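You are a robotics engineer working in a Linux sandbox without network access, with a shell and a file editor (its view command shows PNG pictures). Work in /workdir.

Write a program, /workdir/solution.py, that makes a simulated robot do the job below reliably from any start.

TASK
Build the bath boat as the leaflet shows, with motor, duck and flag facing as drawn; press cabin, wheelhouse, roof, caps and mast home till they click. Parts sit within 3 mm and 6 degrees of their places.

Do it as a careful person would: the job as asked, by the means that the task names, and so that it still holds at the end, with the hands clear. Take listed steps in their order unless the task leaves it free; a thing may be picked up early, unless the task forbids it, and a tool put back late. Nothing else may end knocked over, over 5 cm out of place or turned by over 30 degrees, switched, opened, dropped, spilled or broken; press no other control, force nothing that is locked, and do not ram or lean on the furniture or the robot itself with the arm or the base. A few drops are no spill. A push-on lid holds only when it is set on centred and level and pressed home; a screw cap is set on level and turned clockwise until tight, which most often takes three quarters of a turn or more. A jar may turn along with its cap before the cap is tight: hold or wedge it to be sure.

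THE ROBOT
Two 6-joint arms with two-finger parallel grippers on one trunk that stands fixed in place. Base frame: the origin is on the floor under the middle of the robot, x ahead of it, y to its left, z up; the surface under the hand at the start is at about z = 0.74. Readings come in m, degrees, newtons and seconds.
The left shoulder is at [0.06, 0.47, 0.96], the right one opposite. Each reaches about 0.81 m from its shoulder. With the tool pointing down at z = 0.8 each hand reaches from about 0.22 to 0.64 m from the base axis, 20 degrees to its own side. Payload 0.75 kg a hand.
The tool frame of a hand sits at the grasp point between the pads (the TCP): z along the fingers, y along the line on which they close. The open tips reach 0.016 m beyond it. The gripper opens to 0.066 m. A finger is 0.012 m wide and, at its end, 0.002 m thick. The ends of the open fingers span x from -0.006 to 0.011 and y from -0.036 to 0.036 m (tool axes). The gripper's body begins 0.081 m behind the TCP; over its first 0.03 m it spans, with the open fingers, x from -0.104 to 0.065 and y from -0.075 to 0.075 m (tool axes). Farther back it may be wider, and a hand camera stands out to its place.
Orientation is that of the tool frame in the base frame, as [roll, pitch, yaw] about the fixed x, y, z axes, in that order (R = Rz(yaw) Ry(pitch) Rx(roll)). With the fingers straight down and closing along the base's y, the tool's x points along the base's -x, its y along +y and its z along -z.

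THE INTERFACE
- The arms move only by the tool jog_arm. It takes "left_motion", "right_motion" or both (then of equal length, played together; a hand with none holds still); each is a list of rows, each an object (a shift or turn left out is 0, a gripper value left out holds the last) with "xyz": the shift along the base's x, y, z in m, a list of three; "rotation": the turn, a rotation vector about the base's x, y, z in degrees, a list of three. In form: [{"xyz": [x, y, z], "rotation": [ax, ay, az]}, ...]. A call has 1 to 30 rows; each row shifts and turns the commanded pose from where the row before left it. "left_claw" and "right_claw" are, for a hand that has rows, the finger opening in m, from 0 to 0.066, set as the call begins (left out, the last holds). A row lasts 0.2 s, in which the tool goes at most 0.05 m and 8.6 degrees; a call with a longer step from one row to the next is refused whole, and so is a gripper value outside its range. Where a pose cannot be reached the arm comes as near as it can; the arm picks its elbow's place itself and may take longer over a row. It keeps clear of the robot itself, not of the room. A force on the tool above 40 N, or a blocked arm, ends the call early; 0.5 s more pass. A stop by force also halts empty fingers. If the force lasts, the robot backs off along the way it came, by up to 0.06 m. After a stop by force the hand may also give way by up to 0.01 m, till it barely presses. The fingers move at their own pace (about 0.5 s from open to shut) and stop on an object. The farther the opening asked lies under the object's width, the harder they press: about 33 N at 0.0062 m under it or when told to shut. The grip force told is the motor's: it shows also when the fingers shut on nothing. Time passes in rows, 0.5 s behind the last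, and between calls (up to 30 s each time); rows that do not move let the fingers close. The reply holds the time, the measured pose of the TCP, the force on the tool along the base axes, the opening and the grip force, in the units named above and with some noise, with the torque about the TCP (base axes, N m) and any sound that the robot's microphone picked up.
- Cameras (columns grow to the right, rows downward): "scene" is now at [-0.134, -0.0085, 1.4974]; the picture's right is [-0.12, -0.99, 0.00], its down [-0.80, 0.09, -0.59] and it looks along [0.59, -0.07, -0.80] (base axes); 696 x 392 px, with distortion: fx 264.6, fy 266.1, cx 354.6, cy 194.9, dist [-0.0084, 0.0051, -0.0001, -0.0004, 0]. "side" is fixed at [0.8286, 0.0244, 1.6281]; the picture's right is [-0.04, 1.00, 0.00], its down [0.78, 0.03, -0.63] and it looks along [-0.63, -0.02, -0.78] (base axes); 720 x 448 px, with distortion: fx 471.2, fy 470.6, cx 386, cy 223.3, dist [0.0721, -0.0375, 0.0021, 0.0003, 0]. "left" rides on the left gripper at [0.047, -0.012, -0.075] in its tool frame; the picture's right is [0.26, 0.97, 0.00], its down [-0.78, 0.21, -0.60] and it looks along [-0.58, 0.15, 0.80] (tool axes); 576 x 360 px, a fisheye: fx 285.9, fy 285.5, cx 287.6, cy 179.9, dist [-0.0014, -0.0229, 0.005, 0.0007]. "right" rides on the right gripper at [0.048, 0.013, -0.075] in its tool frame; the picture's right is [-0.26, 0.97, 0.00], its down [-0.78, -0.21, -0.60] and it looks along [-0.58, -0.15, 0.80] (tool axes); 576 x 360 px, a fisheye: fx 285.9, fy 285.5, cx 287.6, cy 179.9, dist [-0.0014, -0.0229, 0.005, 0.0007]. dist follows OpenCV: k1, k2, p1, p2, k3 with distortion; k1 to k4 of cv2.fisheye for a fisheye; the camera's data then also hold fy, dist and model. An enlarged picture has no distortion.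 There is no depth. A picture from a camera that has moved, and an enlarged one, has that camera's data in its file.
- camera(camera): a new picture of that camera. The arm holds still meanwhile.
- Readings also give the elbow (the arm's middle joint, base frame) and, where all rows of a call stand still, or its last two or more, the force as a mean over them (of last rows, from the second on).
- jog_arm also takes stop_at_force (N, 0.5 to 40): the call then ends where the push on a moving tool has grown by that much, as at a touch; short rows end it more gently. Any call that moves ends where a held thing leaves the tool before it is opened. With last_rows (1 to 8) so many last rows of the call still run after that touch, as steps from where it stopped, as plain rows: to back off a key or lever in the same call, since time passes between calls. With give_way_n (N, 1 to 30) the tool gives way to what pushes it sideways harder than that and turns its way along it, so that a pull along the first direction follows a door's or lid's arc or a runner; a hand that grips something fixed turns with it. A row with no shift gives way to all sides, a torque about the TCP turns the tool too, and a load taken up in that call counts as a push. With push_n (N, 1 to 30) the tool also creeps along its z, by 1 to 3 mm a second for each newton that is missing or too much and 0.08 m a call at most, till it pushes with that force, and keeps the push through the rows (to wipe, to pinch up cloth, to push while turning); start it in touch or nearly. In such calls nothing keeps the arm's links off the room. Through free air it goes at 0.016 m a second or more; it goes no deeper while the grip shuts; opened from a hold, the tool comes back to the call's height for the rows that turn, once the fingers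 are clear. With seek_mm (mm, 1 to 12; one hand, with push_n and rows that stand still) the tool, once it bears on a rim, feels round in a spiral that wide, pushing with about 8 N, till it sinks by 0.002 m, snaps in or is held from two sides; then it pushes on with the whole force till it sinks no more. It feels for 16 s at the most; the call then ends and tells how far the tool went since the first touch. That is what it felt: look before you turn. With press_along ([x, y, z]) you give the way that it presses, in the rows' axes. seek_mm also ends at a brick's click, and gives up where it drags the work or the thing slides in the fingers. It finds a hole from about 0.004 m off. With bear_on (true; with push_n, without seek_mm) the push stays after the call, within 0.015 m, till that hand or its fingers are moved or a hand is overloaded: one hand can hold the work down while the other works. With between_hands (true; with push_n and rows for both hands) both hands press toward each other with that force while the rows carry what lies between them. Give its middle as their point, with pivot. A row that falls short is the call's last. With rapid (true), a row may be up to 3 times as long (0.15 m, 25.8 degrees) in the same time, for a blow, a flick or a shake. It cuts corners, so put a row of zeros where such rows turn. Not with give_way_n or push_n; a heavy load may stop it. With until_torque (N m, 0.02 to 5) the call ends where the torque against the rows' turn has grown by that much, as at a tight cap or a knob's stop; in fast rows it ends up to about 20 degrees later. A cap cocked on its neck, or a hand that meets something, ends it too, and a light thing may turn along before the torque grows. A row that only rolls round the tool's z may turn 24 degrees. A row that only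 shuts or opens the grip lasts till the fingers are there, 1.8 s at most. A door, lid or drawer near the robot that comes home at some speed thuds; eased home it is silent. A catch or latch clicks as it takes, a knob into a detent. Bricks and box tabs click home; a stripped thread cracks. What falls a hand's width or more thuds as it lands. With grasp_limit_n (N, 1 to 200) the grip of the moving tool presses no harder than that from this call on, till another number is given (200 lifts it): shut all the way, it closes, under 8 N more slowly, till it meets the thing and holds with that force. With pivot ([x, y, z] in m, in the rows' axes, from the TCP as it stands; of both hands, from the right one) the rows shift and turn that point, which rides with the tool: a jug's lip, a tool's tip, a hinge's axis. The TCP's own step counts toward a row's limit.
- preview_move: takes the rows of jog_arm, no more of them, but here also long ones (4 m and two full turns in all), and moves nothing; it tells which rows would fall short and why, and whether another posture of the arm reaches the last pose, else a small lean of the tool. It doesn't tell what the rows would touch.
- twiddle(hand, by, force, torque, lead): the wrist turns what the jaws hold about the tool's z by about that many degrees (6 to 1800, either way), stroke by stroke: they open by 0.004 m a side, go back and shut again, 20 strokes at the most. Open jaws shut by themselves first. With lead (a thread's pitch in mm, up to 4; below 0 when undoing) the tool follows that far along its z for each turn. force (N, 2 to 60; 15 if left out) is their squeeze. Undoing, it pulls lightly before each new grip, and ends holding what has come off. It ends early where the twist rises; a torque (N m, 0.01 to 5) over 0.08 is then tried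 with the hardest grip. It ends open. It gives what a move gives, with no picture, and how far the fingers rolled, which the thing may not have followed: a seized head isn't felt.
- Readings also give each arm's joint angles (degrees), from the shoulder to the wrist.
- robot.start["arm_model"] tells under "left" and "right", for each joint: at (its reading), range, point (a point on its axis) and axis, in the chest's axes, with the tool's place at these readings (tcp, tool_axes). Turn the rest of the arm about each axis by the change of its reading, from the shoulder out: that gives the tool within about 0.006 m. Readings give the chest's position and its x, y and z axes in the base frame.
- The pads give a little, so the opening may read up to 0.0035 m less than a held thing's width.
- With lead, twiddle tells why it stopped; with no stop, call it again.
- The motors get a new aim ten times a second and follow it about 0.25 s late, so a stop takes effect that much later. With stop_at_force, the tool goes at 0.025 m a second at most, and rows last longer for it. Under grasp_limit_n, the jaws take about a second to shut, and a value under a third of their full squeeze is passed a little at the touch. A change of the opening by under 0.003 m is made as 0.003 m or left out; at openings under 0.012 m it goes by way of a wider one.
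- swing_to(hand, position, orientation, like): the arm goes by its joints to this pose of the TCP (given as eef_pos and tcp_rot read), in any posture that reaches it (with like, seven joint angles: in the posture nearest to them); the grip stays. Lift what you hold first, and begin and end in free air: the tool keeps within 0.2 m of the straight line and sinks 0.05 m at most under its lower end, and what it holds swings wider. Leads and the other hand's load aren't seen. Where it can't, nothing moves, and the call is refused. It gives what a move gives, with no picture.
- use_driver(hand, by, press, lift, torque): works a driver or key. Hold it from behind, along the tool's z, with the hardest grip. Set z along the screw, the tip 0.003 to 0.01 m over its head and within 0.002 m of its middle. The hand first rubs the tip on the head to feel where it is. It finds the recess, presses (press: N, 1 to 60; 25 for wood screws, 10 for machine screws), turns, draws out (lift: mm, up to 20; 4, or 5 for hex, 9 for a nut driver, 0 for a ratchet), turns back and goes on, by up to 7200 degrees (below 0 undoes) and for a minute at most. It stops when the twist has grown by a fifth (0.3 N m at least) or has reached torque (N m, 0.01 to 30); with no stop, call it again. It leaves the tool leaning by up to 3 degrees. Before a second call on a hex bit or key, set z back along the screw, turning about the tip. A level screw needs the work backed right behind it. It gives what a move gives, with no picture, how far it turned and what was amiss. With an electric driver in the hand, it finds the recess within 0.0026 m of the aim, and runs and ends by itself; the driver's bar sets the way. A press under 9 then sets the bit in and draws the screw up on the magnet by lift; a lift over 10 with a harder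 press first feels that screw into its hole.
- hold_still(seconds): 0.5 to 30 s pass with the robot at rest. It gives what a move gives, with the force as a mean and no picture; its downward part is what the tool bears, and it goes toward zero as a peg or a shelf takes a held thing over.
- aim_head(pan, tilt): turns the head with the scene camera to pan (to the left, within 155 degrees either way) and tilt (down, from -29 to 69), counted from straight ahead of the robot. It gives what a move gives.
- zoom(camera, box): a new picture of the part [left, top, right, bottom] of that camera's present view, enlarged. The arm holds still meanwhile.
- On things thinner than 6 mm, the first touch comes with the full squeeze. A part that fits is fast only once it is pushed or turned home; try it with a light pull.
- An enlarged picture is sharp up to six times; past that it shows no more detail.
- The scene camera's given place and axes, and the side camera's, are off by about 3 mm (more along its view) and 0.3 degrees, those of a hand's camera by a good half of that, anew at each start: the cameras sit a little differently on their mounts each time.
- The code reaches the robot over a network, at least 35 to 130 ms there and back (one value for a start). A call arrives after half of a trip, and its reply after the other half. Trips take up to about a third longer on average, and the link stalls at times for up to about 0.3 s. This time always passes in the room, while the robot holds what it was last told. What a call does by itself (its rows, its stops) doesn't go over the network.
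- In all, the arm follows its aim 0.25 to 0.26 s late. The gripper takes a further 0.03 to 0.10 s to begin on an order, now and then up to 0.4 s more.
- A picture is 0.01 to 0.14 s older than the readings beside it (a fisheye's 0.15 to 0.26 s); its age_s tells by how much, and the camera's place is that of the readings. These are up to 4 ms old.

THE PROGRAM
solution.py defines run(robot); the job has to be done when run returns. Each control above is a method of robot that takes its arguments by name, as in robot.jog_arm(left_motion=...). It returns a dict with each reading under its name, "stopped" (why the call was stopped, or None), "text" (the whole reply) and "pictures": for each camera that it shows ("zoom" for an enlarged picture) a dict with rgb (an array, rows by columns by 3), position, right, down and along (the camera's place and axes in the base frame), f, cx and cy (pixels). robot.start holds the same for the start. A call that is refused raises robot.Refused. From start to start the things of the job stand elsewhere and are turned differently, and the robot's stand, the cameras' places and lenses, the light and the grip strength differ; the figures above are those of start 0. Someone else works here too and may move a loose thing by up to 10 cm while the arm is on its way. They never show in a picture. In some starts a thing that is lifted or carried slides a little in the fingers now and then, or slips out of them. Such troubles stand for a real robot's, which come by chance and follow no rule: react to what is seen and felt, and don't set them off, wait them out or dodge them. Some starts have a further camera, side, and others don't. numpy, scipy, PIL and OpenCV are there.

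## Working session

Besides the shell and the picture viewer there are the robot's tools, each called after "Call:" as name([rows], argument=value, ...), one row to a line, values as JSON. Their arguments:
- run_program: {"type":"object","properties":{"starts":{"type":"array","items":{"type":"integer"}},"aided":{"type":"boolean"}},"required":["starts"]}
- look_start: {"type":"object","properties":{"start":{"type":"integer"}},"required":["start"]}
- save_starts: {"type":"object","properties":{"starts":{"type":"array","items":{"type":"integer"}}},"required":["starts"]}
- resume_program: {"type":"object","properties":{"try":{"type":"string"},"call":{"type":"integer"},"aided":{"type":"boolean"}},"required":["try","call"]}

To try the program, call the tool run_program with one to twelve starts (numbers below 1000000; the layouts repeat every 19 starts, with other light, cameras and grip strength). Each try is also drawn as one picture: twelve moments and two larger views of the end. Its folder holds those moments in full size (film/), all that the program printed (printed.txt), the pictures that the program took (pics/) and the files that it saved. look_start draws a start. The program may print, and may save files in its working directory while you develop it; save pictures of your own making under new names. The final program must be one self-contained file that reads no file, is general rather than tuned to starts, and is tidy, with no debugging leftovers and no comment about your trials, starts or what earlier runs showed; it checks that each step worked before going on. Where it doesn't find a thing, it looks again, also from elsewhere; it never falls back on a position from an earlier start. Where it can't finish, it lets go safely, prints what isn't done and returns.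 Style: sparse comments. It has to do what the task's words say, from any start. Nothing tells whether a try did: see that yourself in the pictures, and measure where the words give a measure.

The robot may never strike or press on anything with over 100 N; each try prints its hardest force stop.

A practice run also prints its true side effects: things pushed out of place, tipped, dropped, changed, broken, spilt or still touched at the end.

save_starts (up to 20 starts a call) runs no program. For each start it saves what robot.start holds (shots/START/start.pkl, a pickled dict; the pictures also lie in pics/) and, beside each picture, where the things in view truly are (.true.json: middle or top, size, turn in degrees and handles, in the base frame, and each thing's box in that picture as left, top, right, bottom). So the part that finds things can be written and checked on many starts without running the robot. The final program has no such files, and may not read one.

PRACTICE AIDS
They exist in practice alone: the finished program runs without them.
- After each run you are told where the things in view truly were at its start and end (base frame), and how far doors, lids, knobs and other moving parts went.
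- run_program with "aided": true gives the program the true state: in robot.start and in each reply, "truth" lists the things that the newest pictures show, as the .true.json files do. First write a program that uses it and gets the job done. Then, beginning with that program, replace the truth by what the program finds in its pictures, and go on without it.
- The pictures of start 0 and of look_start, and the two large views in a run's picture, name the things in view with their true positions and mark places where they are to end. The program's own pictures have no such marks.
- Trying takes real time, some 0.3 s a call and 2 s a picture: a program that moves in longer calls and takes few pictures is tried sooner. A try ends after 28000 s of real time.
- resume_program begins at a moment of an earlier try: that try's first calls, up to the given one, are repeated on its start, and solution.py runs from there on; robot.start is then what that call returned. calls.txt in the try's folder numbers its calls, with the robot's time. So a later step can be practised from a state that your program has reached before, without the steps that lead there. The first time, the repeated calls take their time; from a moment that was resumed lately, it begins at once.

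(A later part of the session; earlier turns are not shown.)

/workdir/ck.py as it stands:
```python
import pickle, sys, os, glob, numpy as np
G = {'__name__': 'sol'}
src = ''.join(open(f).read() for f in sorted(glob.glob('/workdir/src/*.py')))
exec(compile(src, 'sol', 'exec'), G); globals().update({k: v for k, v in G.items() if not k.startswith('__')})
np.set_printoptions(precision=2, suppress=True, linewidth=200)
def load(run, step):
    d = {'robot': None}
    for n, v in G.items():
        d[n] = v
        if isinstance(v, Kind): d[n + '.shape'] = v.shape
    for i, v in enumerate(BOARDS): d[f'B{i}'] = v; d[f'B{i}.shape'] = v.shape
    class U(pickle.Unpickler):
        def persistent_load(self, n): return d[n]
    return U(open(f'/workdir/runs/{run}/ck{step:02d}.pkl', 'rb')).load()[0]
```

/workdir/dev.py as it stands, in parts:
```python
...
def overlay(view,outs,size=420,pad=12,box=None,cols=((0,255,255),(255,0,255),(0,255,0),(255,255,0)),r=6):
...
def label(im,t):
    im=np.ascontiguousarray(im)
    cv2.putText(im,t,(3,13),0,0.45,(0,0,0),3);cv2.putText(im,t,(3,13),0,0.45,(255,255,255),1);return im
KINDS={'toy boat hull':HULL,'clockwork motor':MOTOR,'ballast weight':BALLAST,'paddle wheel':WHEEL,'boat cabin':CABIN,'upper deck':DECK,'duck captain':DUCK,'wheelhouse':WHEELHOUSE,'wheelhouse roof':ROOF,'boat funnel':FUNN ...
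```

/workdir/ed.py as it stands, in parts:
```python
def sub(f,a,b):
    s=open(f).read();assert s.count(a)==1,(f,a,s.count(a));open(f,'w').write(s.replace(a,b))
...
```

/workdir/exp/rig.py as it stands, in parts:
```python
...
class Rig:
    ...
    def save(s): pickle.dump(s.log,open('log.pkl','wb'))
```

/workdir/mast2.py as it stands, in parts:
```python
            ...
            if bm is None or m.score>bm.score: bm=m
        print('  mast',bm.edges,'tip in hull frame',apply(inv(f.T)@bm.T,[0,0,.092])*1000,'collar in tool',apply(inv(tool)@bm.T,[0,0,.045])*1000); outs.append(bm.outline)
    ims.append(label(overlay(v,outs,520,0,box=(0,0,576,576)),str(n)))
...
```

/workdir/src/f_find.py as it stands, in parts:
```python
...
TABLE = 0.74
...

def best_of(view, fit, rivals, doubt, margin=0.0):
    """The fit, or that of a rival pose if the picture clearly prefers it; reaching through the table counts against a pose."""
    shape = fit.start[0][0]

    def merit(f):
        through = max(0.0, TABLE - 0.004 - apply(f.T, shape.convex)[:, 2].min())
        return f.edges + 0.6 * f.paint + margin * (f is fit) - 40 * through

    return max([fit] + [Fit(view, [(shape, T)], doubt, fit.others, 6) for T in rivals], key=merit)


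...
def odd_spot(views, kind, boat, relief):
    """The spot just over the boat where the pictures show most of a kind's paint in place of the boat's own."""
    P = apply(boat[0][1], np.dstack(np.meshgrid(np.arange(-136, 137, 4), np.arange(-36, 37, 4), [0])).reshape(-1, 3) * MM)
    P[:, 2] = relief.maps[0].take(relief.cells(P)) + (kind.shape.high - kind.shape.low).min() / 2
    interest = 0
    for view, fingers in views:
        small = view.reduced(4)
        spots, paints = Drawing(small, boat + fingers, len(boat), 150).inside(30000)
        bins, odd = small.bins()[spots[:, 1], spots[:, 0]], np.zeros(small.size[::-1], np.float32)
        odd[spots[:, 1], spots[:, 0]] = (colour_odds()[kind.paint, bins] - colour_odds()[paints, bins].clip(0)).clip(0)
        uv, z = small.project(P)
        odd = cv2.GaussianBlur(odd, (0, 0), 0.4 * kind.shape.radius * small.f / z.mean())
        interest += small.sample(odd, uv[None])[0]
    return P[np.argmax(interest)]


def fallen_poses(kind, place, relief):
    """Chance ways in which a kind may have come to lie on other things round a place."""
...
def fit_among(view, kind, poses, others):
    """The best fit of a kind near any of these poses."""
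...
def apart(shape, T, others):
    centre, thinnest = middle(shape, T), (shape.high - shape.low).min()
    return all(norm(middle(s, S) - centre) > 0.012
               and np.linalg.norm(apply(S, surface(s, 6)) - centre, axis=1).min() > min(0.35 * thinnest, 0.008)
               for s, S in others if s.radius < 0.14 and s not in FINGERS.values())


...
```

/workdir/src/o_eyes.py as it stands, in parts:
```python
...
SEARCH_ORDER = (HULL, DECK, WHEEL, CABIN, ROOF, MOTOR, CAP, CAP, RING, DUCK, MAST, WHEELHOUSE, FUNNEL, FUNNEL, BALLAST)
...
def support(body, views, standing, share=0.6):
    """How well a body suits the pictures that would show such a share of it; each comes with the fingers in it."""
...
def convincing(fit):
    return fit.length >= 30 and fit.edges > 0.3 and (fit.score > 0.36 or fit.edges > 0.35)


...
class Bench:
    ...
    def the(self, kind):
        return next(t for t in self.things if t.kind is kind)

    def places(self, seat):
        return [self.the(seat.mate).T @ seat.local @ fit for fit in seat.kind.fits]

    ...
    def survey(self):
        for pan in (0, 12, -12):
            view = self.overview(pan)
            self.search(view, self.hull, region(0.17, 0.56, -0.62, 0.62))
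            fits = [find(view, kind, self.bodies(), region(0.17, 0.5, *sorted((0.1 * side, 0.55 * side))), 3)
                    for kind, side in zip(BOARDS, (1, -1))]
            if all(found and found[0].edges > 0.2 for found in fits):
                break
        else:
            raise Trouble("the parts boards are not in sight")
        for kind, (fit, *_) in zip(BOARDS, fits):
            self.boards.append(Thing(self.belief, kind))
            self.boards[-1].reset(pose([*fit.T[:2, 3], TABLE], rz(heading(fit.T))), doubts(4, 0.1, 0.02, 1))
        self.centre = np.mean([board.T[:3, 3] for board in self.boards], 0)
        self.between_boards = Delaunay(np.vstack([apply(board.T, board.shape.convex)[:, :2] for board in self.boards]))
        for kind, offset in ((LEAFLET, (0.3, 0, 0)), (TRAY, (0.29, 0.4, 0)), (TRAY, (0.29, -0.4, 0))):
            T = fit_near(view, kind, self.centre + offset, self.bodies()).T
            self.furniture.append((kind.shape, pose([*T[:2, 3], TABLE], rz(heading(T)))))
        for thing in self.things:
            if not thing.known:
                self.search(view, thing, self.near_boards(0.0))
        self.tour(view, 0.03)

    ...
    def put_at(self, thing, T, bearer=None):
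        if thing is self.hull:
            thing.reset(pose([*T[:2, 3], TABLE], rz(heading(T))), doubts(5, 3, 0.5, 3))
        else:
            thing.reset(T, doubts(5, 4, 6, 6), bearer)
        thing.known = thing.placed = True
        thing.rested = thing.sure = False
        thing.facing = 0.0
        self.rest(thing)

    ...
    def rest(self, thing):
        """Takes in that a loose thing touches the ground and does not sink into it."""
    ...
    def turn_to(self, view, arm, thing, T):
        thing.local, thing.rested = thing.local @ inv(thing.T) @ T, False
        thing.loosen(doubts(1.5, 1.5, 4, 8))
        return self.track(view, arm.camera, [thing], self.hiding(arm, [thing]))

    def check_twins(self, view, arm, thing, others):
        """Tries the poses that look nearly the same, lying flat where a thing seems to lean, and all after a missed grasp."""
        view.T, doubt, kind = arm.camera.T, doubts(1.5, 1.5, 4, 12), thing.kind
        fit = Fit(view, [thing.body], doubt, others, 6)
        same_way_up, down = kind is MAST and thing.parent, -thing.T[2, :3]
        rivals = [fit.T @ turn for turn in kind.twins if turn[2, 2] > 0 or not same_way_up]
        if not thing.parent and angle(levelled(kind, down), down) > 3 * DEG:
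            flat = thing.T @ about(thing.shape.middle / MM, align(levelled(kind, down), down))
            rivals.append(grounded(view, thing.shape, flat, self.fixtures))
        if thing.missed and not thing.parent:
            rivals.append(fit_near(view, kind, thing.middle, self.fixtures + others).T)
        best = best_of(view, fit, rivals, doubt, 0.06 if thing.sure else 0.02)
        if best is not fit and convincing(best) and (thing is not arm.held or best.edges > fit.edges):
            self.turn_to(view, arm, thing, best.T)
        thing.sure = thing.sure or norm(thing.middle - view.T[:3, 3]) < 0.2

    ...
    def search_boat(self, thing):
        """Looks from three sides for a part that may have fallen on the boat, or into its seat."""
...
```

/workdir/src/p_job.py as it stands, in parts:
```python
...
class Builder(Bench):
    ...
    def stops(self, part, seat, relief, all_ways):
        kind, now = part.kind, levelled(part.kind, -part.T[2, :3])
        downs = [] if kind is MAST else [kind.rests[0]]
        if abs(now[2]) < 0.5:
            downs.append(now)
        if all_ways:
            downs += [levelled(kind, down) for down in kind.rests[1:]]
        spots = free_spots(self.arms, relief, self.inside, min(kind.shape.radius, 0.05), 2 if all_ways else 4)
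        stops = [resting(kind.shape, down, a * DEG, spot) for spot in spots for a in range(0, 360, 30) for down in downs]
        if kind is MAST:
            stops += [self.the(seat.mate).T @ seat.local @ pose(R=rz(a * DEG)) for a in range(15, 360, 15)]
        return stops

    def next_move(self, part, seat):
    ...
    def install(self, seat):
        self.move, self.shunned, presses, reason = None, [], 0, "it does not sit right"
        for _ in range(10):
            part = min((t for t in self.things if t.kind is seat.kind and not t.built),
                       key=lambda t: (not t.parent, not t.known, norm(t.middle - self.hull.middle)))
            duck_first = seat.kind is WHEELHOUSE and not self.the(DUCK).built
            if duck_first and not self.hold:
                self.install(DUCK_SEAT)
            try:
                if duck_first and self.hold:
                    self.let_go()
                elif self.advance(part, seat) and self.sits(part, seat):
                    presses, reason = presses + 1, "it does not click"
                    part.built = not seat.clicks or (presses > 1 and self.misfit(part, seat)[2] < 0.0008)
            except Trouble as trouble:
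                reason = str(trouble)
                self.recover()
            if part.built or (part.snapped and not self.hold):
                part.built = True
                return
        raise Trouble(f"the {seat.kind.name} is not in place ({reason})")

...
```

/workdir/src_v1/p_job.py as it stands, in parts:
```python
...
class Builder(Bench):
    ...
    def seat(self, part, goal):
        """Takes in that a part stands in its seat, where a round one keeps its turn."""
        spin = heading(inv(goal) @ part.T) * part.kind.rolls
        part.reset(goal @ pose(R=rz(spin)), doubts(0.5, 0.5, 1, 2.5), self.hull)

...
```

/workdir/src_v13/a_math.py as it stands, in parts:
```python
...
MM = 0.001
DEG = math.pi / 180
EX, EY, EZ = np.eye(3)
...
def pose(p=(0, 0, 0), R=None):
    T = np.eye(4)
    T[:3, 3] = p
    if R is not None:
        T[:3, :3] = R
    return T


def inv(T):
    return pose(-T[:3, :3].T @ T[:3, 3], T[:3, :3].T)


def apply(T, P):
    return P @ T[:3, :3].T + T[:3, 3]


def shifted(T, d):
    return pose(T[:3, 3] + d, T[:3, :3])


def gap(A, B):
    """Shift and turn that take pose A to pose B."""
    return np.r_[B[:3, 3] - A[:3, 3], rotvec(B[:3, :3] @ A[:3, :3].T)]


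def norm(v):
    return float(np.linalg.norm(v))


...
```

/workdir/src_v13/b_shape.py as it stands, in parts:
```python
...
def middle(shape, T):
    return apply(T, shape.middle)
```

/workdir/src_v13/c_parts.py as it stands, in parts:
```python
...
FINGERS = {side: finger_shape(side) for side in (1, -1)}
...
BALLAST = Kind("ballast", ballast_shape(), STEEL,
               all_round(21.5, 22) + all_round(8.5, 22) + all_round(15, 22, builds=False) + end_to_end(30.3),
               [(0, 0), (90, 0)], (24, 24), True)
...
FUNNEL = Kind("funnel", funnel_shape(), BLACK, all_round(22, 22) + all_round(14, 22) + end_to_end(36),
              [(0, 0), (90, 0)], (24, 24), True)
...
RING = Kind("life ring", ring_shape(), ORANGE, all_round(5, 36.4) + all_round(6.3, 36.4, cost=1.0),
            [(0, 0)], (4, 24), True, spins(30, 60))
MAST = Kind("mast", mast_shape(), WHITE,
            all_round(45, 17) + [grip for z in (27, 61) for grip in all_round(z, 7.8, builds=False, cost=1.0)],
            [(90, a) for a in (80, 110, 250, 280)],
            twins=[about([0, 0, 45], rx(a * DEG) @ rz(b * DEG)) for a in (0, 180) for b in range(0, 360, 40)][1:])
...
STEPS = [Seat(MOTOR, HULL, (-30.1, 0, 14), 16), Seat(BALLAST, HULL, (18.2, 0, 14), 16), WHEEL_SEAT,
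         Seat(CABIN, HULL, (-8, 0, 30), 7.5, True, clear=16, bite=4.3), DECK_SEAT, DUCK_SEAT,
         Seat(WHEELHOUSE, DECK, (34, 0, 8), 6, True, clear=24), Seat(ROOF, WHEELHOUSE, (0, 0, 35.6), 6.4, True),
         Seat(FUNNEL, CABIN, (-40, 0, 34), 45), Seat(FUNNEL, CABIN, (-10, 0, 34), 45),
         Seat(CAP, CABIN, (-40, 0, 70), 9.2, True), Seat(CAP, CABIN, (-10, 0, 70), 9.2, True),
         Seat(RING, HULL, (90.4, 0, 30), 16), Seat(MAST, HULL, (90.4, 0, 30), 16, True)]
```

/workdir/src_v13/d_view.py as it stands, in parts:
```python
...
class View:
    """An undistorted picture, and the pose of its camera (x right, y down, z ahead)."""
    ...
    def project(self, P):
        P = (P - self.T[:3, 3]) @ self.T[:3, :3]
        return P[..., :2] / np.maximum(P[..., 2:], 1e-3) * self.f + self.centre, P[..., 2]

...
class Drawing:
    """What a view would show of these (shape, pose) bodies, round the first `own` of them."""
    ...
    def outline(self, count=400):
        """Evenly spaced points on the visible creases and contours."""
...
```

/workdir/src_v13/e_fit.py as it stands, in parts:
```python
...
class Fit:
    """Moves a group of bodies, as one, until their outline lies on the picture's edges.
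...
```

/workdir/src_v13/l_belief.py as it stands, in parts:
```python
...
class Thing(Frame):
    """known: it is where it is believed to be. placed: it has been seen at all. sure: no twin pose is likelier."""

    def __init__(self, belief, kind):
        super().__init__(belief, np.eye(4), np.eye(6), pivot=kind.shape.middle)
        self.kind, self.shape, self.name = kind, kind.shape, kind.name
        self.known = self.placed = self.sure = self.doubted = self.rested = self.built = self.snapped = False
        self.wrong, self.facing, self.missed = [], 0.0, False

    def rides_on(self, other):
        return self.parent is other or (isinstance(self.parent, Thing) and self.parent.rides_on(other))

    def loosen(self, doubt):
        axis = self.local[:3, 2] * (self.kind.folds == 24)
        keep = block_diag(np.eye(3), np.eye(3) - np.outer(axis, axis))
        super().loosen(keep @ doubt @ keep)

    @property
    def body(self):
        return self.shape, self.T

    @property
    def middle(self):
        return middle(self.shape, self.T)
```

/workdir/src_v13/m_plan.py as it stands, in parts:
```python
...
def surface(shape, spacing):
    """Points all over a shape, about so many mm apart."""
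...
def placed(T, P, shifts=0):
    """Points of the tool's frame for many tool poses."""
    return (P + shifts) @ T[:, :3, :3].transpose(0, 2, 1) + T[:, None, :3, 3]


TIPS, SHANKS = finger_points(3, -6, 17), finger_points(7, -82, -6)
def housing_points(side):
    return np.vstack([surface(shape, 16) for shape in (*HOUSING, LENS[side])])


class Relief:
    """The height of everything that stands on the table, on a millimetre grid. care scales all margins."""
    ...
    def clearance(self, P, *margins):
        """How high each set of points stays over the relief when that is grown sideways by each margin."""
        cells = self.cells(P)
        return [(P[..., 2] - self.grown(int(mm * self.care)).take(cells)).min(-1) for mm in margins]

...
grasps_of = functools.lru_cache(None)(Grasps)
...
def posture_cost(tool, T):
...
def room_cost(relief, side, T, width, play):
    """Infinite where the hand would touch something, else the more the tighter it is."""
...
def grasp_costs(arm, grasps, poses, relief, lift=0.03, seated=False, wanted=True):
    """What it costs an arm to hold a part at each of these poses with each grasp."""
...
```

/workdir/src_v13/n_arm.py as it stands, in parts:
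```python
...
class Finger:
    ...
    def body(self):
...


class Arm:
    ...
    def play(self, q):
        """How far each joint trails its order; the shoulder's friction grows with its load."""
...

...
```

```bash
cd /workdir; sed -n '/^\[280\]/,/^\[490\]/p' runs/052_start23/log.txt | grep -vE " go p| miss |fit hull|fit board|fit fingers|  before|weigh" | cut -c1-190 | head -90; echo; sed -n '/^\[742\]/,/^\[760\]/p' runs/052_start22/log.txt | grep -vE " go p| miss |fit hull|fit board" | cut -c1-190 | head -20
```

```text
[280]   l grip 0.0 -> 0.0 F [8, -17, -1] 25.8
[280] LOSE ballast
[299]   search ballast True [0.257, -0.701, 0.751] tilt 90
[299] SITS ballast False [657.8, -56.7, -18.0] [-89.1, 11.9, 0.0]
[299] PLAN ballast right final False cost 5.5 lean 40->50 w22 goal [0.46, -0.39, 0.748]  t 0
[299] PICK ballast
[301]   LOOK 42 r ['ballast']
[302]     fit ballast      BAD e0.17 p0.1 n300 m4 [-8.4, -4.4, 1.4] [0.2, 0.8, 2.1]
[302]     fit ballast      BAD e0.19 p0.1 n300 m3 [-9.4, -3.7, 0.9] [-0.4, -4.1, 6.0]
[302]     find_again ballast False
[302] LOSE ballast
[302] TROUBLE the ballast is not where it was
[321]   search ballast True [0.211, 0.119, 0.751] tilt 90
[324]   l grip 66.0 -> 65.8 F [-1, 2, -1] 0.1
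[324]   LOOK 43 l []
[325]     fit ballast      BAD e0.33 p0.1 n94 m7 [-13.7, 0.7, 0.1] [-0.1, 0.1, -0.7]
[328]   l grip 66.0 -> 65.8 F [6, -3, 3] 0.2
[328]   LOOK 44 l []
[329]     fit wheelhouse   ok  e0.67 p1.5 n300 m4 [0.3, -1.5, -0.4] [-0.1, -0.1, -0.2]
[329]     fit duck         ok  e0.53 p1.7 n229 m1 [0.1, -0.4, 0.0] [0.3, 0.1, 0.0]
[332]   l grip 66.0 -> 65.8 F [10, -2, -1] 0.0
[332]   LOOK 45 l []
[333]     fit cabin        ok  e0.75 p0.9 n300 m1 [0.6, -0.6, 0.3] [-0.0, -0.1, 0.0]
[333]     fit wheelhouse   ok  e0.50 p0.6 n300 m0 [-0.0, 0.6, 0.5] [0.0, 0.0, -0.1]
[336]   l grip 66.0 -> 65.8 F [-7, 5, -1] 0.1
[336]   LOOK 46 l []
[337]     fit cabin        ok  e0.66 p1.9 n300 m0 [-0.2, -0.1, 0.0] [0.0, -0.1, 0.1]
[337]     fit deck         ok  e0.72 p1.9 n300 m1 [-0.2, -0.3, 0.2] [0.1, 0.0, 0.1]
[337]     fit paddle wheel ok  e0.64 p1.8 n300 m1 [0.1, -0.4, -0.3] [0.0, -0.0, 0.3]
[339]   l grip 66.0 -> 65.8 F [-4, 7, 0] 0.1
[339]   LOOK 47 l []
[340]     fit deck         ok  e0.73 p2.1 n300 m0 [0.1, -0.3, 0.2] [-0.1, -0.0, -0.1]
[340]     fit paddle wheel ok  e0.55 p1.4 n300 m1 [0.6, 0.1, -0.2] [-0.0, 0.0, 0.1]
[340]     fit ballast      BAD e0.21 p-0.4 n270 m3 [8.1, -1.2, 0.0] [0.0, 0.1, -1.6]
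[345]   r grip 66.0 -> 66.1 F [0, 1, 4] 0.0
[345]   LOOK 48 r []
[346]     fit funnel       ok  e0.45 p0.9 n290 m3 [-0.3, -1.5, -0.1] [-0.3, 0.0, -0.2]
[349]   r grip 66.0 -> 66.1 F [-1, 0, 2] 0.0
[349]   LOOK 49 r []
[350]     fit mast         ok  e0.62 p1.6 n300 m1 [-1.0, 0.0, -1.0] [-0.2, 0.3, -0.0]
[350]     fit funnel       ok  e0.59 p1.7 n257 m1 [-1.4, 0.5, -1.2] [0.0, 0.1, 0.0]
[350]     fit cap          ok  e0.61 p0.8 n242 m3 [-0.5, 1.0, -0.7] [1.5, 0.7, 0.0]
[350]     turn_to cap [-0.1, -0.1, -12.4] [-175.8, 14.2, -0.2]
[350]     fit cap          ok  e0.80 p1.6 n300 m0 [0.2, -0.1, 0.5] [0.1, -0.0, 0.0]
[353]   r grip 66.0 -> 66.1 F [10, -1, -1] 0.1
[353]   LOOK 50 r []
[354]     fit roof         ok  e0.51 p2.5 n300 m1 [0.7, -0.2, 1.0] [0.1, -0.0, -0.1]
[354]     fit life ring    ok  e0.59 p1.9 n300 m1 [0.1, 1.0, -1.6] [0.2, -0.1, -0.0]
[354]     fit cap          ok  e0.79 p1.7 n300 m1 [0.2, -0.4, 1.3] [0.2, -0.1, 0.0]
[357]   r grip 66.0 -> 66.1 F [-7, -1, -1] 0.0
[357]   LOOK 51 r []
[358]     fit roof         ok  e0.59 p2.5 n300 m1 [0.5, -0.6, 0.2] [-0.1, -0.1, -0.0]
[358]     fit life ring    ok  e0.58 p2.0 n300 m1 [0.4, -0.9, -2.0] [-0.2, -0.0, 0.1]
[358]     fit cap          ok  e0.77 p1.5 n260 m1 [0.0, 0.5, 0.8] [-0.6, 0.2, 0.0]
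[360]   r grip 66.0 -> 66.1 F [-3, -5, 0] 0.1
[360]   LOOK 52 r []
[361]     fit mast         ok  e0.59 p1.8 n300 m1 [0.5, 0.3, -0.6] [-0.2, 0.1, 0.1]
[361]     fit funnel       ok  e0.59 p1.2 n209 m2 [-0.2, 0.1, -1.0] [-0.0, -0.0, 0.0]
[361]     fit funnel       ok  e0.70 p1.5 n247 m1 [1.4, -0.3, -1.6] [-0.1, 0.2, -0.0]
[361] SITS ballast False [-162.0, -81.4, -17.9] [-1.4, -90.0, -0.0]
[361] PLAN ballast left final False cost 12.3 lean 18->18 w22 goal [0.399, 0.105, 0.751]  t 0
[361] PICK ballast
[365]   LOOK 53 l ['ballast']
[366]     fit deck         ok  e0.71 p2.3 n300 m1 [0.5, -0.0, 0.6] [0.1, -0.1, 0.1]
[366]     fit ballast      BAD e0.22 p-0.2 n300 m7 [-9.9, 0.2, 4.1] [2.5, 0.1, -1.1]
[366]     fit ballast      BAD e0.22 p-0.2 n300 m4 [-9.5, -0.0, 5.2] [2.7, 0.1, -1.4]
[366]     find_again ballast False
[368]   l grip 32.0 -> 31.8 F [0, -1, 4] 0.1
[369]   LOOK 54 l ['ballast']
[370]     fit ballast      BAD e0.23 p0.5 n300 m17 [-9.9, 17.8, 0.4] [3.5, 0.1, -1.5]
[370]     fit ballast      BAD e0.24 p0.5 n300 m11 [-10.0, 18.2, 0.2] [5.1, 0.1, -2.2]
[370]     find_again ballast False
[374]   l grip 0.0 -> 0.0 F [0, 1, 4] 25.3
[375]   l grip 32.0 -> 31.8 F [1, -2, 3] 0.0
[376] TROUBLE the fingers missed the ballast
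[395] SITS ballast False [-162.0, -81.4, -17.9] [-1.4, -90.0, -0.0]
[395] PLAN ballast left final False cost 12.7 lean 20->20 w22 goal [0.399, 0.105, 0.751]  t 0
[395] PICK ballast
[398]   l grip 66.0 -> 66.1 F [2, -2, 4] 0.1
[398]   LOOK 55 l ['ballast']
[399]     fit ballast      BAD e0.23 p0.9 n295 m17 [-10.9, -20.5, 3.3] [-6.3, -0.1, -0.0]
[399]     fit ballast      BAD e0.23 p0.9 n300 m12 [-10.2, -18.6, 7.6] [-7.0, -0.1, 0.4]
[399]     find_again ballast False
[400]    TEXT None ["left hand out of reach, approached as far as the arm can: row 3 (row 3: the arm would meet the robot's body; short by 0.006 m and 0.0 degrees)"]
[400] TROUBLE out of reach
[421] SITS ballast False [-161.9, -81.4, -18.0] [-1.4, -90.0, -0.0]
[421] PLAN ballast left final False cost 13.8 lean 18->18 w22 goal [0.399, 0.105, 0.751]  t 0
[421] PICK ballast
[423]   LOOK 56 l ['ballast']
[424]     fit deck         ok  e0.72 p2.2 n300 m0 [0.2, -0.9, 0.2] [-0.1, -0.1, 0.0]

[742]   r grip 0.0 -> 0.0 F [7, 16, 1] 25.9
[742] LOSE funnel
[761]   search funnel False [0.276, 0.034, 0.946] tilt 3
[761] SITS funnel False [394.9, 104.6, -56.5] [-0.3, 0.1, -0.0]
[761] PLAN funnel right final True cost 0.5 lean 0->0 w22 goal [0.285, 0.043, 0.805]  t 0
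[761] SITS funnel False [394.9, 104.6, -56.5] [-0.3, 0.1, -0.0]
[761] PICK funnel
[764]   r grip 66.0 -> 65.9 F [0, 1, 0] 0.0
[764]   LOOK 114 r ['funnel']
[765]     fit life ring    ok  e0.56 p1.9 n300 m1 [-0.2, 0.0, -0.4] [-0.4, 0.0, 0.2]
[765]     fit cap          ok  e0.74 p1.8 n300 m1 [0.0, 0.1, 0.4] [-0.7, -0.4, -0.0]
[765]     fit funnel       ok  e0.66 p2.1 n300 m0 [-0.1, 0.6, 0.6] [-0.5, -0.1, 0.0]
[765]     = funnel at [0.3975, -0.3492, 0.766] yaw 6.5 tilt 0.1 sd [0.3, 0.3, 0.6] [0.3, 0.3, 0.2] true [0.397, -0.345, 0.766] -21.0 0
[767]   r grip 32.0 -> 31.9 F [2, 1, 4] 0.1
[768]   LOOK 115 r ['funnel']
[769]     fit life ring    ok  e0.61 p2.0 n249 m2 [-0.3, -1.1, -1.3] [-0.4, 0.2, -0.1]
[769]     fit cap          ok  e0.73 p1.9 n300 m1 [0.1, -0.1, 0.3] [-0.5, -0.2, -0.0]
[769]     fit funnel       ok  e0.64 p2.0 n300 m0 [0.1, -0.0, 0.2] [-0.0, -0.0, -0.0]
[769]     = funnel at [0.3976, -0.3492, 0.766] yaw 6.5 tilt 0.1 sd [0.2, 0.2, 0.5] [0.3, 0.3, 0.2] true [0.397, -0.345, 0.766] -21.0 0
[778]   r grip 0.0 -> 20.6 F [-4, -1, 2] 33.3
```

```bash
cd /workdir; export OMP_NUM_THREADS=1 OPENBLAS_NUM_THREADS=1; cat > t_ring.py <<'E'
from ck import *
b = load('052_start20', 12)
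d = pickle.load(open('runs/052_start20/boat0928.pkl', 'rb'))
ring = b.the(RING); boat = dict(d['boat'])
b.hull.local = boat['hull']
b.put_at(ring, d['T'], b.hull)
print('in hull frame', (inv(b.hull.T) @ np.r_[ring.middle, 1])[:3] / MM, 'axis', (inv(b.hull.T) @ ring.T)[:3, 2])
relief = b.relief(ring); g = grasps_of(RING)
for care in (1.0, 0.5):
  relief.care = care
  for arm in b.arms:
    T = ring.T @ g.T
    lean = np.arccos(-T[:, 2, 2]); slope = np.arcsin(abs(T[:, 2, 1]))
    ok = (lean < 62 * DEG) & (slope < 28 * DEG)
    post = np.isfinite(posture_cost(arm.tool, T))
    room = np.isfinite(room_cost(relief, arm.side, T, g.width, g.play))
    c = grasp_costs(arm, g, [ring.T], relief)[0]
    last = grasp_costs(arm, g, b.places(STEPS[12]), relief, lift=0.036, seated=True).min(0)
    print(care, arm.name, len(T), 'angles', ok.sum(), 'posture', (ok & post).sum(), 'room', (ok & room).sum(), 'all', np.isfinite(c).sum(), 'last', np.isfinite(last).sum(), 'both', np.isfinite(c + last).sum())
    k = np.flatnonzero(ok & post)
    wide = (g.width[k] / 2 + g.play[k])[:, None, None]
    tips = relief.clearance(np.concatenate([placed(T[k], TIPS[0], TIPS[1] * w) for w in (wide, g.width[k][:, None, None] / 2)], 1), 2)[0]
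    sh = relief.clearance(placed(T[k], SHANKS[0], SHANKS[1] * wide), 4)[0]
    ho = relief.clearance(placed(T[k], housing_points(arm.side)), 10)[0]
    print('   tips ok', (tips > 0.0008).sum(), 'shanks', (sh > 0.001).sum(), 'housing', (ho > 0.002).sum())
m = b.next_move(ring, STEPS[12]); print(m and (m.cost, m.final))
E
python3 t_ring.py
```

```text
in hull frame [96.75 -6.15 44.67] axis [-0.43  0.43 -0.79]
1.0 left 3456 angles 664 posture 114 room 136 all 2 last 0 both 0
   tips ok 54 shanks 24 housing 10
1.0 right 3456 angles 664 posture 270 room 138 all 60 last 168 both 0
   tips ok 142 shanks 178 housing 194
0.5 left 3456 angles 664 posture 114 room 161 all 2 last 0 both 0
   tips ok 54 shanks 26 housing 13
0.5 right 3456 angles 664 posture 270 room 163 all 68 last 168 both 0
   tips ok 142 shanks 186 housing 199
None
```

```bash
cd /workdir; cat t_boat0.py; sed -n '/^class View/,/def project/p' src/d_view.py; ls runs/052*/boat*.pkl | wc -l
```

```text
from dev import *
import json
# smoke test on the pictures of start 134, cameras set right by fitting the boat
hull=pose([0.325,-0.022,TABLE],rz(-90*DEG)); hull=shifted(hull,-(middle(HULL.shape,hull)-hull[:3,3])*[1,1,0])
boat=[(HULL.shape,hull)]+[(s.kind.shape,hull@on_hull(s)) for s in STEPS[:12]]
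views=[]
for n in (856,877,938):
    p=json.load(open(f'runs/050_start134/pics/{n}_zoom.json')); p['rgb']=np.array(Image.open(f'runs/050_start134/pics/{n}_zoom.png').convert('RGB'))
    v=View(p)
    for _ in range(2):
        g=best_shift(v.reduced(4),boat,[],18)[1][0][1]
        f=Fit(v,boat,doubts(20,20,5,5),[],20,g); v.T=hull@inv(f.T)@v.T
    print(n,f.edges); views.append((v,[]))
t=time.time(); relief=Relief(boat); spot=odd_spot(views,RING,boat,relief); print(spot*1000,time.time()-t)
fallen=list(fallen_poses(RING,spot,relief)); ims=[]
for v,_ in views:
    f=fit_among(v,RING,fallen,boat); print(middle(RING.shape,f.T)*1000,angle(f.T[:3,2],EZ)/DEG,f.edges,f.paint,support((RING.shape,f.T),views,boat,0.25),time.time()-t)
class View:
    """An undistorted picture, and the pose of its camera (x right, y down, z ahead)."""

    def __init__(self, picture, T=None, gain=None):
        self.rgb = np.asarray(picture["rgb"])
        self.f = float(picture["f"])
        self.centre = np.array([picture["cx"], picture["cy"]], float) - 0.5
        self.size = np.array(self.rgb.shape[1::-1])
        self.T = camera_pose(picture) if T is None else T
        self.gain = gain or exposure_gain(self.rgb)
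        self.smooth = cv2.GaussianBlur(self.rgb.astype(np.float32), (0, 0), 0.8) * self.gain
        self.cache = {}

    def reduced(self, k):
        k = 2 ** (round(2 * math.log2(max(1, k))) / 2)
        if k > 1 and k not in self.cache:
            cx, cy = (self.centre + 0.5) / k
            rgb = cv2.resize(self.rgb, None, fx=1 / k, fy=1 / k, interpolation=cv2.INTER_AREA)
            self.cache[k] = View(dict(rgb=rgb, f=self.f / k, cx=cx, cy=cy), self.T, self.gain)
        view = self.cache.get(k, self)
        view.T = self.T
        return view

    def bins(self):
        if "bins" not in self.cache:
            self.cache["bins"] = colour_bin(self.smooth)
        return self.cache["bins"]

    def project(self, P):
44
```

```bash
cd /workdir; export OMP_NUM_THREADS=1 OPENBLAS_NUM_THREADS=1; cat > t_boat1.py <<'E'
from dev import *
BY = {k.name: k for k in SEARCH_ORDER}; TN = {v.name: k for k, v in KINDS.items()}
def load(f):
    d = pickle.load(open(f, 'rb')); views = []
    for v in d['views']:
        view = View(dict(rgb=cv2.imdecode(v['png'], 1), f=v['f'], cx=v['centre'][0] + .5, cy=v['centre'][1] + .5), v['T'])
        views.append((view, [(FINGERS[s], T) for s, T in zip((1, -1), v['fingers'])]))
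    return d, views, [(BY[n].shape, T) for n, T in d['boat']]
def candidates(kind, views, boat, d):
    relief, seats = Relief(boat), [seat for seat in STEPS if seat.kind is kind]
    mate = dict(d['boat'])[seats[0].mate.name]
    seated = [shifted(mate @ seat.local @ fit, up * seat.entry * EZ) for seat in seats for fit in kind.fits for up in (0, 0.5, 1)]
    spot = odd_spot(views, kind, boat, relief)
    fallen = list(fallen_poses(kind, spot, relief))
    fits = [fit_among(view, kind, poses, boat + fingers) for view, fingers in views for poses in (seated, fallen)]
    return spot, [f for f in fits if apart(kind.shape, f.T, [body for body in boat if body[0] is kind.shape])]
if __name__ == '__main__':
    ims = []
    for f in sys.argv[2:]:
        d, views, boat = load(f); kind = BY[d['name']]
        tr = [u for t in d['truth'] for u in t or [] if u['name'] == TN[kind.name]]
        spot, fits = candidates(kind, views, boat, d)
        sup = [support((kind.shape, x.T), views, boat, 0.25) for x in fits]
        err = [min([norm(middle(kind.shape, x.T) - u['centre']) for u in tr] or [9]) * 1000 for x in fits]
        k = int(np.argmax(sup)); T = fits[k].T
        gap_ = Relief(boat).clearance(apply(T, surface(kind.shape, 3)), 0)[0] * 1000
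        print(f[5:], kind.name, 'spot err %.0f' % (min([norm((spot - u['centre'])[:2]) for u in tr] or [9]) * 1000), 'best %.2f err %.0f gap %.0f |' % (sup[k], err[k], gap_), ' '.join(f'{s:.2f}/{e:.0f}' for s, e in zip(sup, err)), flush=True)
        for view, fingers in views:
            o = Drawing(view, [(kind.shape, T)] + boat + fingers, 1, 200).outline(150)
            c = view.project(middle(kind.shape, T))[0]; r = 0.06 * view.f / 0.25
            ims.append(label(overlay(view, [o], 230, box=(*(c - r), *(c + r)), r=5), f'{f[14:16]} {kind.name} {sup[k]:.2f}'))
    ims += [ims[0] * 0] * (-len(ims) % 6)
    Image.fromarray(np.vstack([np.hstack(ims[k:k + 6]) for k in range(0, len(ims), 6)])).save(sys.argv[1])
E
grep -n "fingers = " src/n_arm.py; 
(python3 t_boat1.py t.png runs/052_start2[0134]/boat*.pkl > a.txt 2>&1 &  python3 t_boat1.py t2.png runs/052_start22/boat0{191,347}.pkl runs/052_start22/boat1063.pkl runs/052_start25/boat{0204,0621,1108,1172}.pkl runs/052_start26/boat*.pkl runs/052_start27/boat{0589,1089,1158}.pkl > b.txt 2>&1; wait); cat a.txt b.txt
```

```text
35:        self.fingers = [Finger(self, side) for side in (1, -1)]
052_start20/boat0518.pkl duck spot err 5 best 0.06 err 1 gap -5 | 0.04/2 0.03/2 0.06/1 0.05/1 0.04/8 0.03/3
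052_start20/boat0928.pkl life ring spot err 10 best 0.15 err 2 gap -0 | 0.15/2 0.15/1 -0.15/15 0.04/8 0.15/2 0.15/2
052_start21/boat0161.pkl motor spot err 3 best 0.11 err 1 gap -0 | 0.11/1 0.11/1 0.11/4 0.11/2 0.08/5 0.11/3
052_start21/boat0708.pkl wheelhouse spot err 8 best 0.16 err 1 gap -5 | 0.15/1 0.16/1 0.15/1 0.02/1 0.15/1 0.14/1
052_start23/boat0149.pkl motor spot err 10 best 0.14 err 8 gap -1 | 0.14/7 0.14/7 -0.11/8 0.14/8 -0.11/9 0.14/8
052_start24/boat0221.pkl motor spot err 3 best 0.13 err 3 gap -1 | -0.19/2 0.11/3 -0.20/13 -0.17/29 -0.08/12 0.13/3
052_start24/boat0780.pkl wheelhouse spot err 15 best 0.08 err 2 gap -6 | 0.08/3 0.08/4 0.07/2 0.08/2 0.07/3 0.08/3
052_start24/boat0868.pkl roof spot err 59 best 0.05 err 798 gap -13 | -0.64/856 0.05/798 -0.64/852 0.02/799 -0.63/851 -0.06/816
052_start22/boat0191.pkl motor spot err 3 best 0.08 err 3 gap -0 | -0.04/10 0.08/5 -0.01/4 0.08/3 -0.03/7 0.07/8
052_start22/boat0347.pkl ballast spot err 9 best 0.04 err 4 gap -6 | -0.09/8 0.01/6 -0.14/8 0.04/4 -0.18/8 -0.13/9
052_start22/boat1063.pkl funnel spot err 34 best -0.33 err 22 gap -75 | -0.33/22 -0.36/51 -0.56/27 -0.39/19
052_start25/boat0204.pkl motor spot err 2 best 0.11 err 2 gap -8 | 0.10/1 -0.01/10 0.10/2 0.01/3 -0.14/6 0.11/2
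052_start25/boat0621.pkl duck spot err 2 best 0.06 err 2 gap -0 | -0.54/72 -0.20/11 -0.55/73 0.05/2 -0.59/55 0.06/2
052_start25/boat1108.pkl cap spot err 2 best -0.21 err 32 gap -9 | -0.41/52 -0.36/45 -0.21/32
052_start25/boat1172.pkl cap spot err 2 best -0.16 err 26 gap -27 | -0.48/51 -0.46/54 -0.16/26
052_start26/boat0241.pkl ballast spot err 10 best 0.04 err 7 gap -1 | -0.16/23 0.02/18 -0.13/14 0.04/7 -0.20/12 0.04/7
052_start26/boat0382.pkl cabin spot err 11 best 0.30 err 6 gap -5 | 0.30/6 0.30/7 0.29/6 0.30/6 0.30/7 0.29/7
052_start26/boat0629.pkl wheelhouse spot err 15 best 0.20 err 6 gap -5 | 0.20/6 0.19/6 0.19/6 0.19/6 0.19/6 0.19/6
052_start27/boat0589.pkl wheelhouse spot err 14 best 0.19 err 4 gap -5 | 0.19/4 0.19/4 0.19/4 0.19/4 0.19/5 0.19/5
052_start27/boat1089.pkl funnel spot err 9000 best -0.40 err 9000 gap -11 | -0.42/9000 -0.40/9000 -0.44/9000
052_start27/boat1158.pkl funnel spot err 72 best -0.51 err 65 gap -16 | -0.59/81 -0.51/65 -0.55/49
```

View /workdir/t.png

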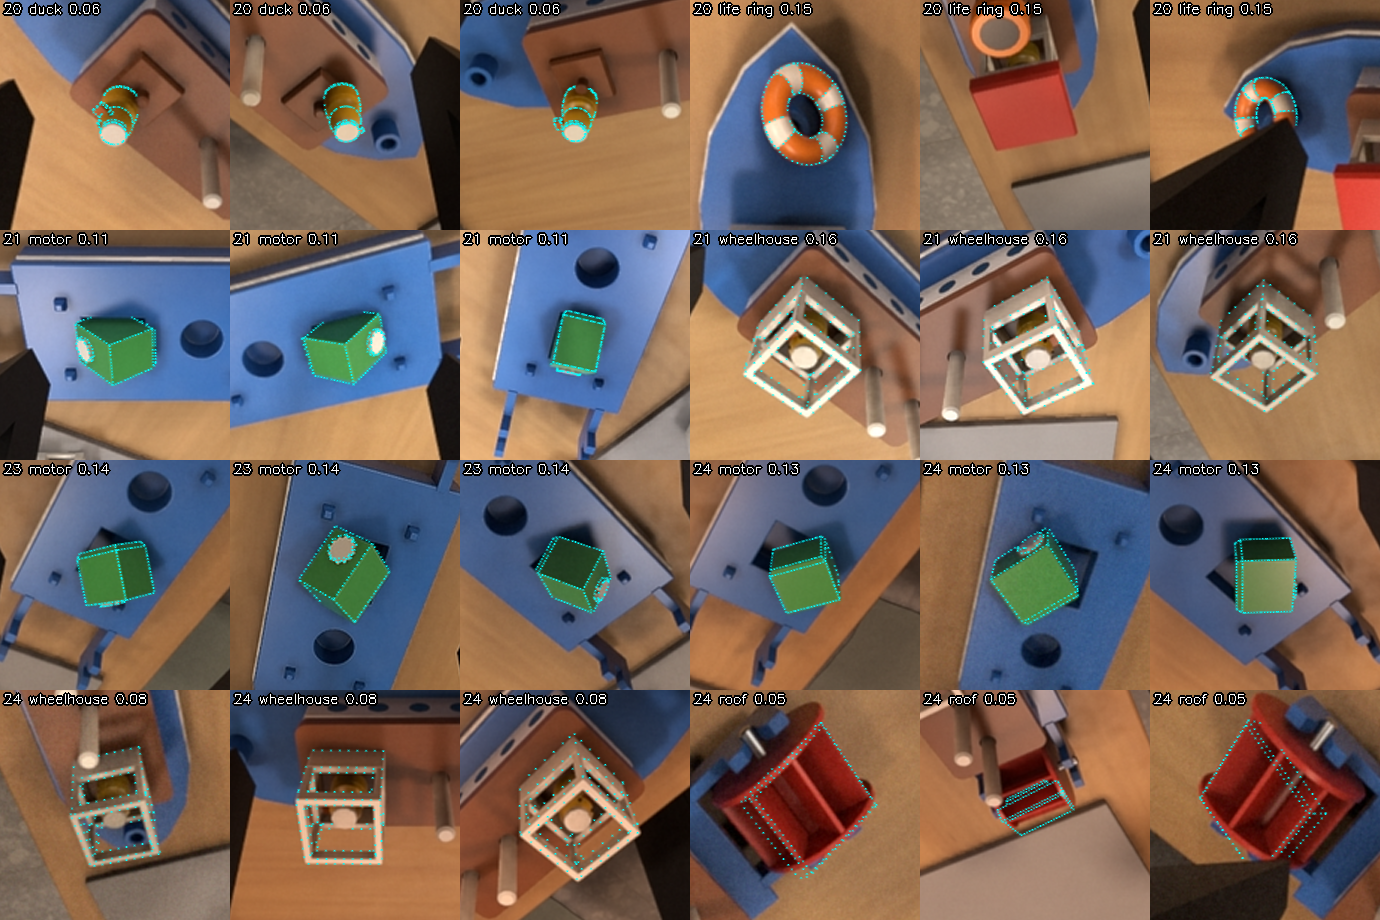

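View /workdir/t2.png

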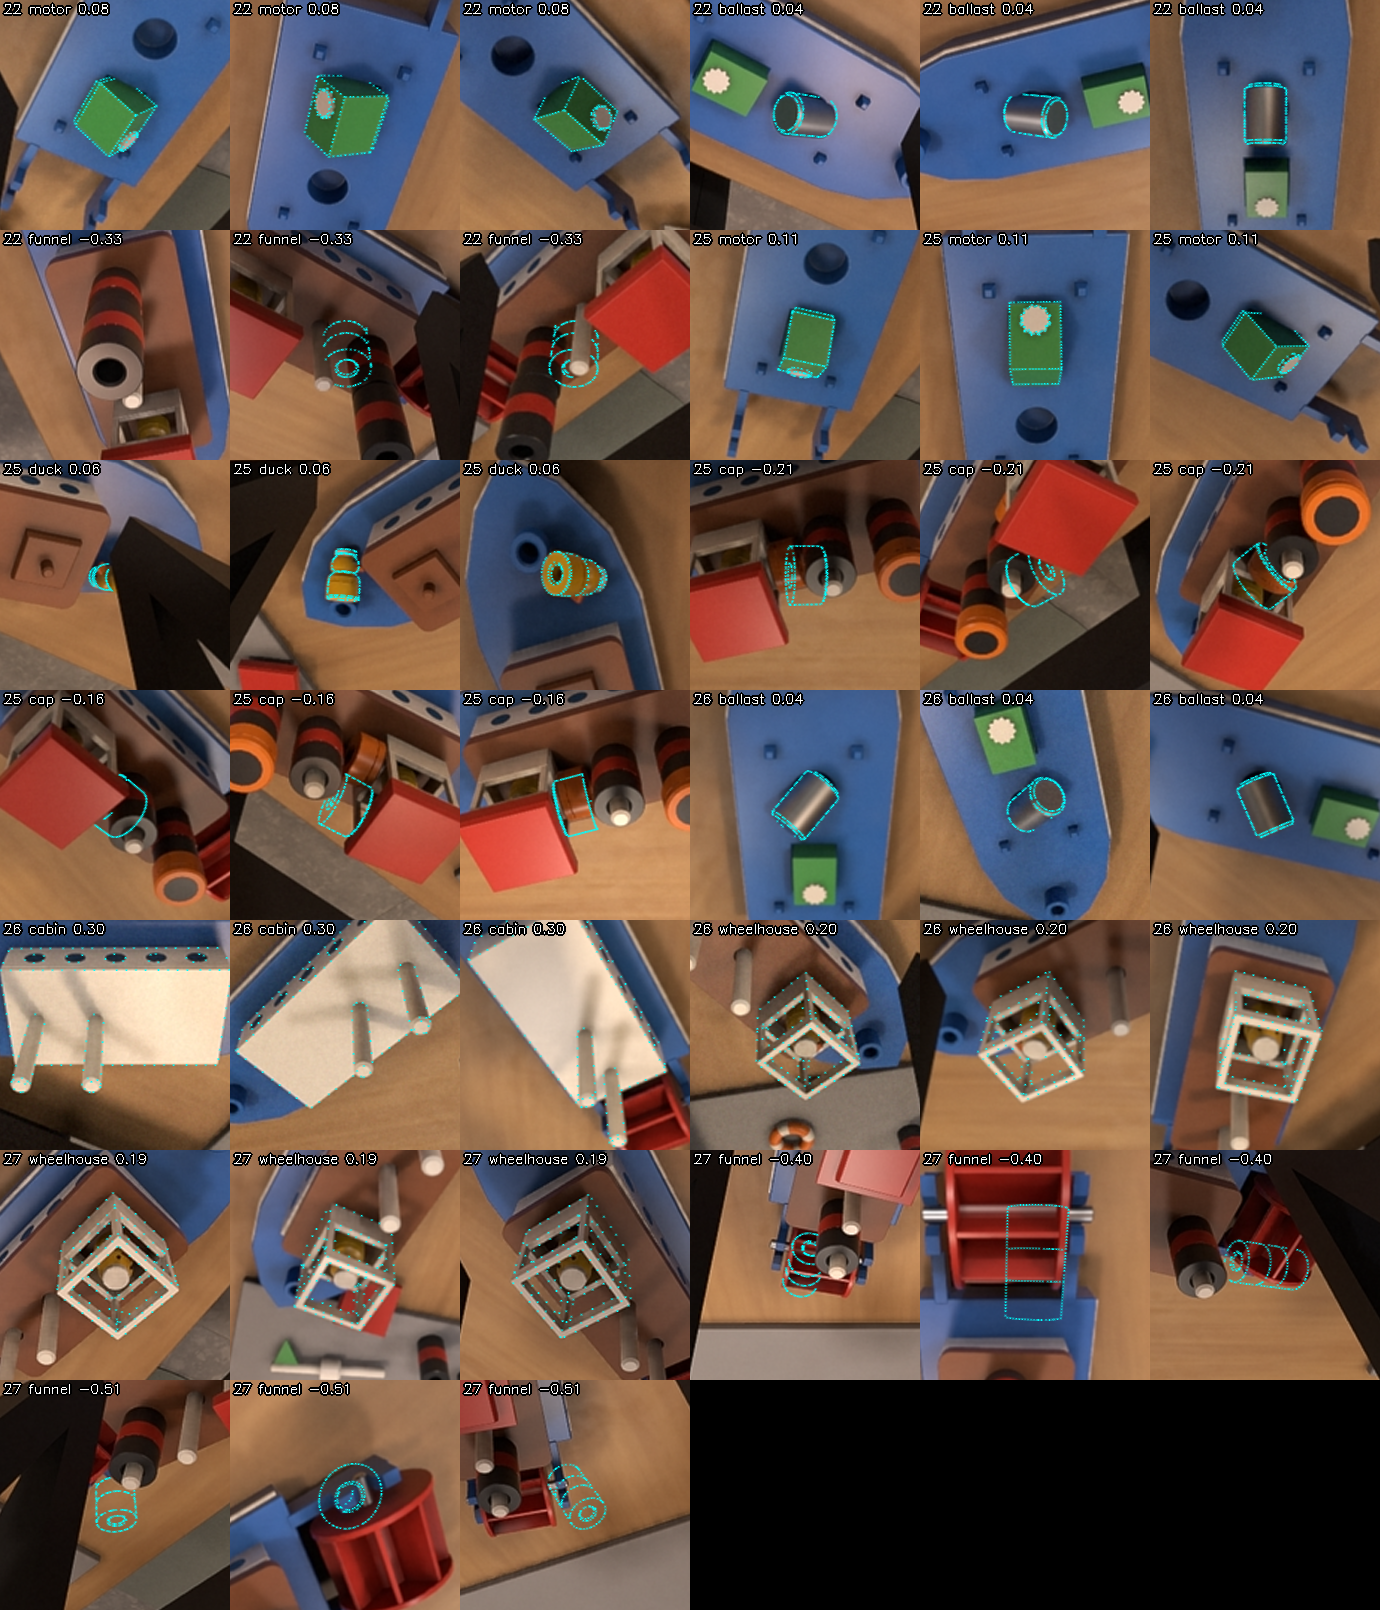

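```bash
cd /workdir; cp -r src src_v14; python3 - <<'E'
from ed import *
f='src/f_find.py'
sub(f,'''def best_of(view, fit, rivals, doubt, margin=0.0):
    """The fit, or that of a rival pose if the picture clearly prefers it; reaching through the table counts against a pose."""
    shape = fit.start[0][0]

    def merit(f):
        through = max(0.0, TABLE - 0.004 - apply(f.T, shape.convex)[:, 2].min())
        return f.edges + 0.6 * f.paint + margin * (f is fit) - 40 * through

    return max([fit] + [Fit(view, [(shape, T)], doubt, fit.others, 6) for T in rivals], key=merit)
''','''def merit(fit):
    """For choosing between poses that look alike; reaching through the table counts against one."""
    through = max(0.0, TABLE - 0.004 - apply(fit.T, fit.start[0][0].convex)[:, 2].min())
    return fit.edges + 0.6 * fit.paint - 40 * through


def best_of(view, fit, rivals, doubt):
    return max([fit] + [Fit(view, [(fit.start[0][0], T)], doubt, fit.others, 6) for T in rivals], key=merit)
''')
sub(f,'np.arange(-136, 137, 4)','np.arange(-76, 125, 4)')
f='src/o_eyes.py'
sub(f,'''        best = best_of(view, fit, rivals, doubt, 0.06 if thing.sure else 0.02)
        if best is not fit and convincing(best) and (thing is not arm.held or best.edges > fit.edges):
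            self.turn_to(view, arm, thing, best.T)
''','''        best = best_of(view, fit, rivals, doubt)
        lead, thing.conviction = merit(best) - merit(fit), 0.85 * thing.conviction * (not thing.missed)
        clear = lead > max(thing.conviction, 0.06 if thing.sure else 0.02)
        if clear and convincing(best) and (thing is not arm.held or best.edges > fit.edges):
            thing.conviction = lead / 2 * (norm(gap(fit.T, best.T)[3:]) > 80 * DEG)
            self.turn_to(view, arm, thing, best.T)
''')
sub(f,'''        thing.facing = 0.0
        self.rest(thing)''','''        thing.facing = thing.conviction = 0.0
        self.rest(thing)''')
sub(f,'''                if not thing.known:
                    self.search_boat(thing)
''','''                unclear = thing.wrong or not thing.known or norm(thing.middle - self.hull.middle) < 0.16
                if unclear and thing in lost and thing is not self.hull:
                    self.search_boat(thing)
''')
f='src/l_belief.py'
sub(f,'''    """known: it is where it is believed to be. placed: it has been seen at all. sure: no twin pose is likelier."""
''','''    """known: it is where it is believed to be. placed: it has been seen at all. sure: no twin pose is likelier.

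    conviction: how much better a twin pose has to look to undo the last choice between them."""
''')
sub(f,'self.wrong, self.facing, self.missed = [], 0.0, False','self.wrong, self.facing, self.conviction, self.missed = [], 0.0, 0.0, False')
f='src/p_job.py'
sub(f,'''        downs = [] if kind is MAST else [kind.rests[0]]
        if abs(now[2]) < 0.5:
''','''        upside_down = kind in (BALLAST, FUNNEL, RING) and part.T[2, 2] < -0.3
        downs = [] if kind is MAST else [EZ if upside_down else kind.rests[0]]
        if abs(now[2]) < 0.5 and kind is not RING:
''')
sub(f,'''key=lambda t: (not t.parent, not t.known, norm(t.middle - self.hull.middle)))''',
 '''key=lambda t: (not t.parent, t in self.given_up and not t.known, t.known, norm(t.middle - self.hull.middle)))''')
E
grep -n "best_of\|merit" src/*.py; export OMP_NUM_THREADS=1 OPENBLAS_NUM_THREADS=1; python3 t_ring.py | tail -1; cat exp/short.py
```

```text
src/f_find.py:73:def merit(fit):
src/f_find.py:79:def best_of(view, fit, rivals, doubt):
src/f_find.py:80:    return max([fit] + [Fit(view, [(fit.start[0][0], T)], doubt, fit.others, 6) for T in rivals], key=merit)
src/f_find.py:101:        fit = best_of(view, fit, [fit.T @ turn for turn in kind.twins], doubt)
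src/f_find.py:148:    return best_of(view, fit, [fit.T @ turn for turn in (np.eye(4), *kind.twins)], doubt)
src/o_eyes.py:39:    merits = []
src/o_eyes.py:45:            merits.append(fit.edges + PAINT_WEIGHT * min(fit.paint, 0.5) - 0.4)
src/o_eyes.py:47:    return (sum(merits) - 0.12) / (len(merits) + 1)
src/o_eyes.py:355:        best = best_of(view, fit, rivals, doubt)
src/o_eyes.py:356:        lead, thing.conviction = merit(best) - merit(fit), 0.85 * thing.conviction * (not thing.missed)
None
def run(robot):
    b = load_state('/workdir/runs/048_start123/ck06.pkl', robot)
    STATE['reply'] = robot.start
    try:
        for seat in STEPS[6:8]:
            b.install(seat)
    except Trouble as t:
        print('not done', t)
    b.finish()
```

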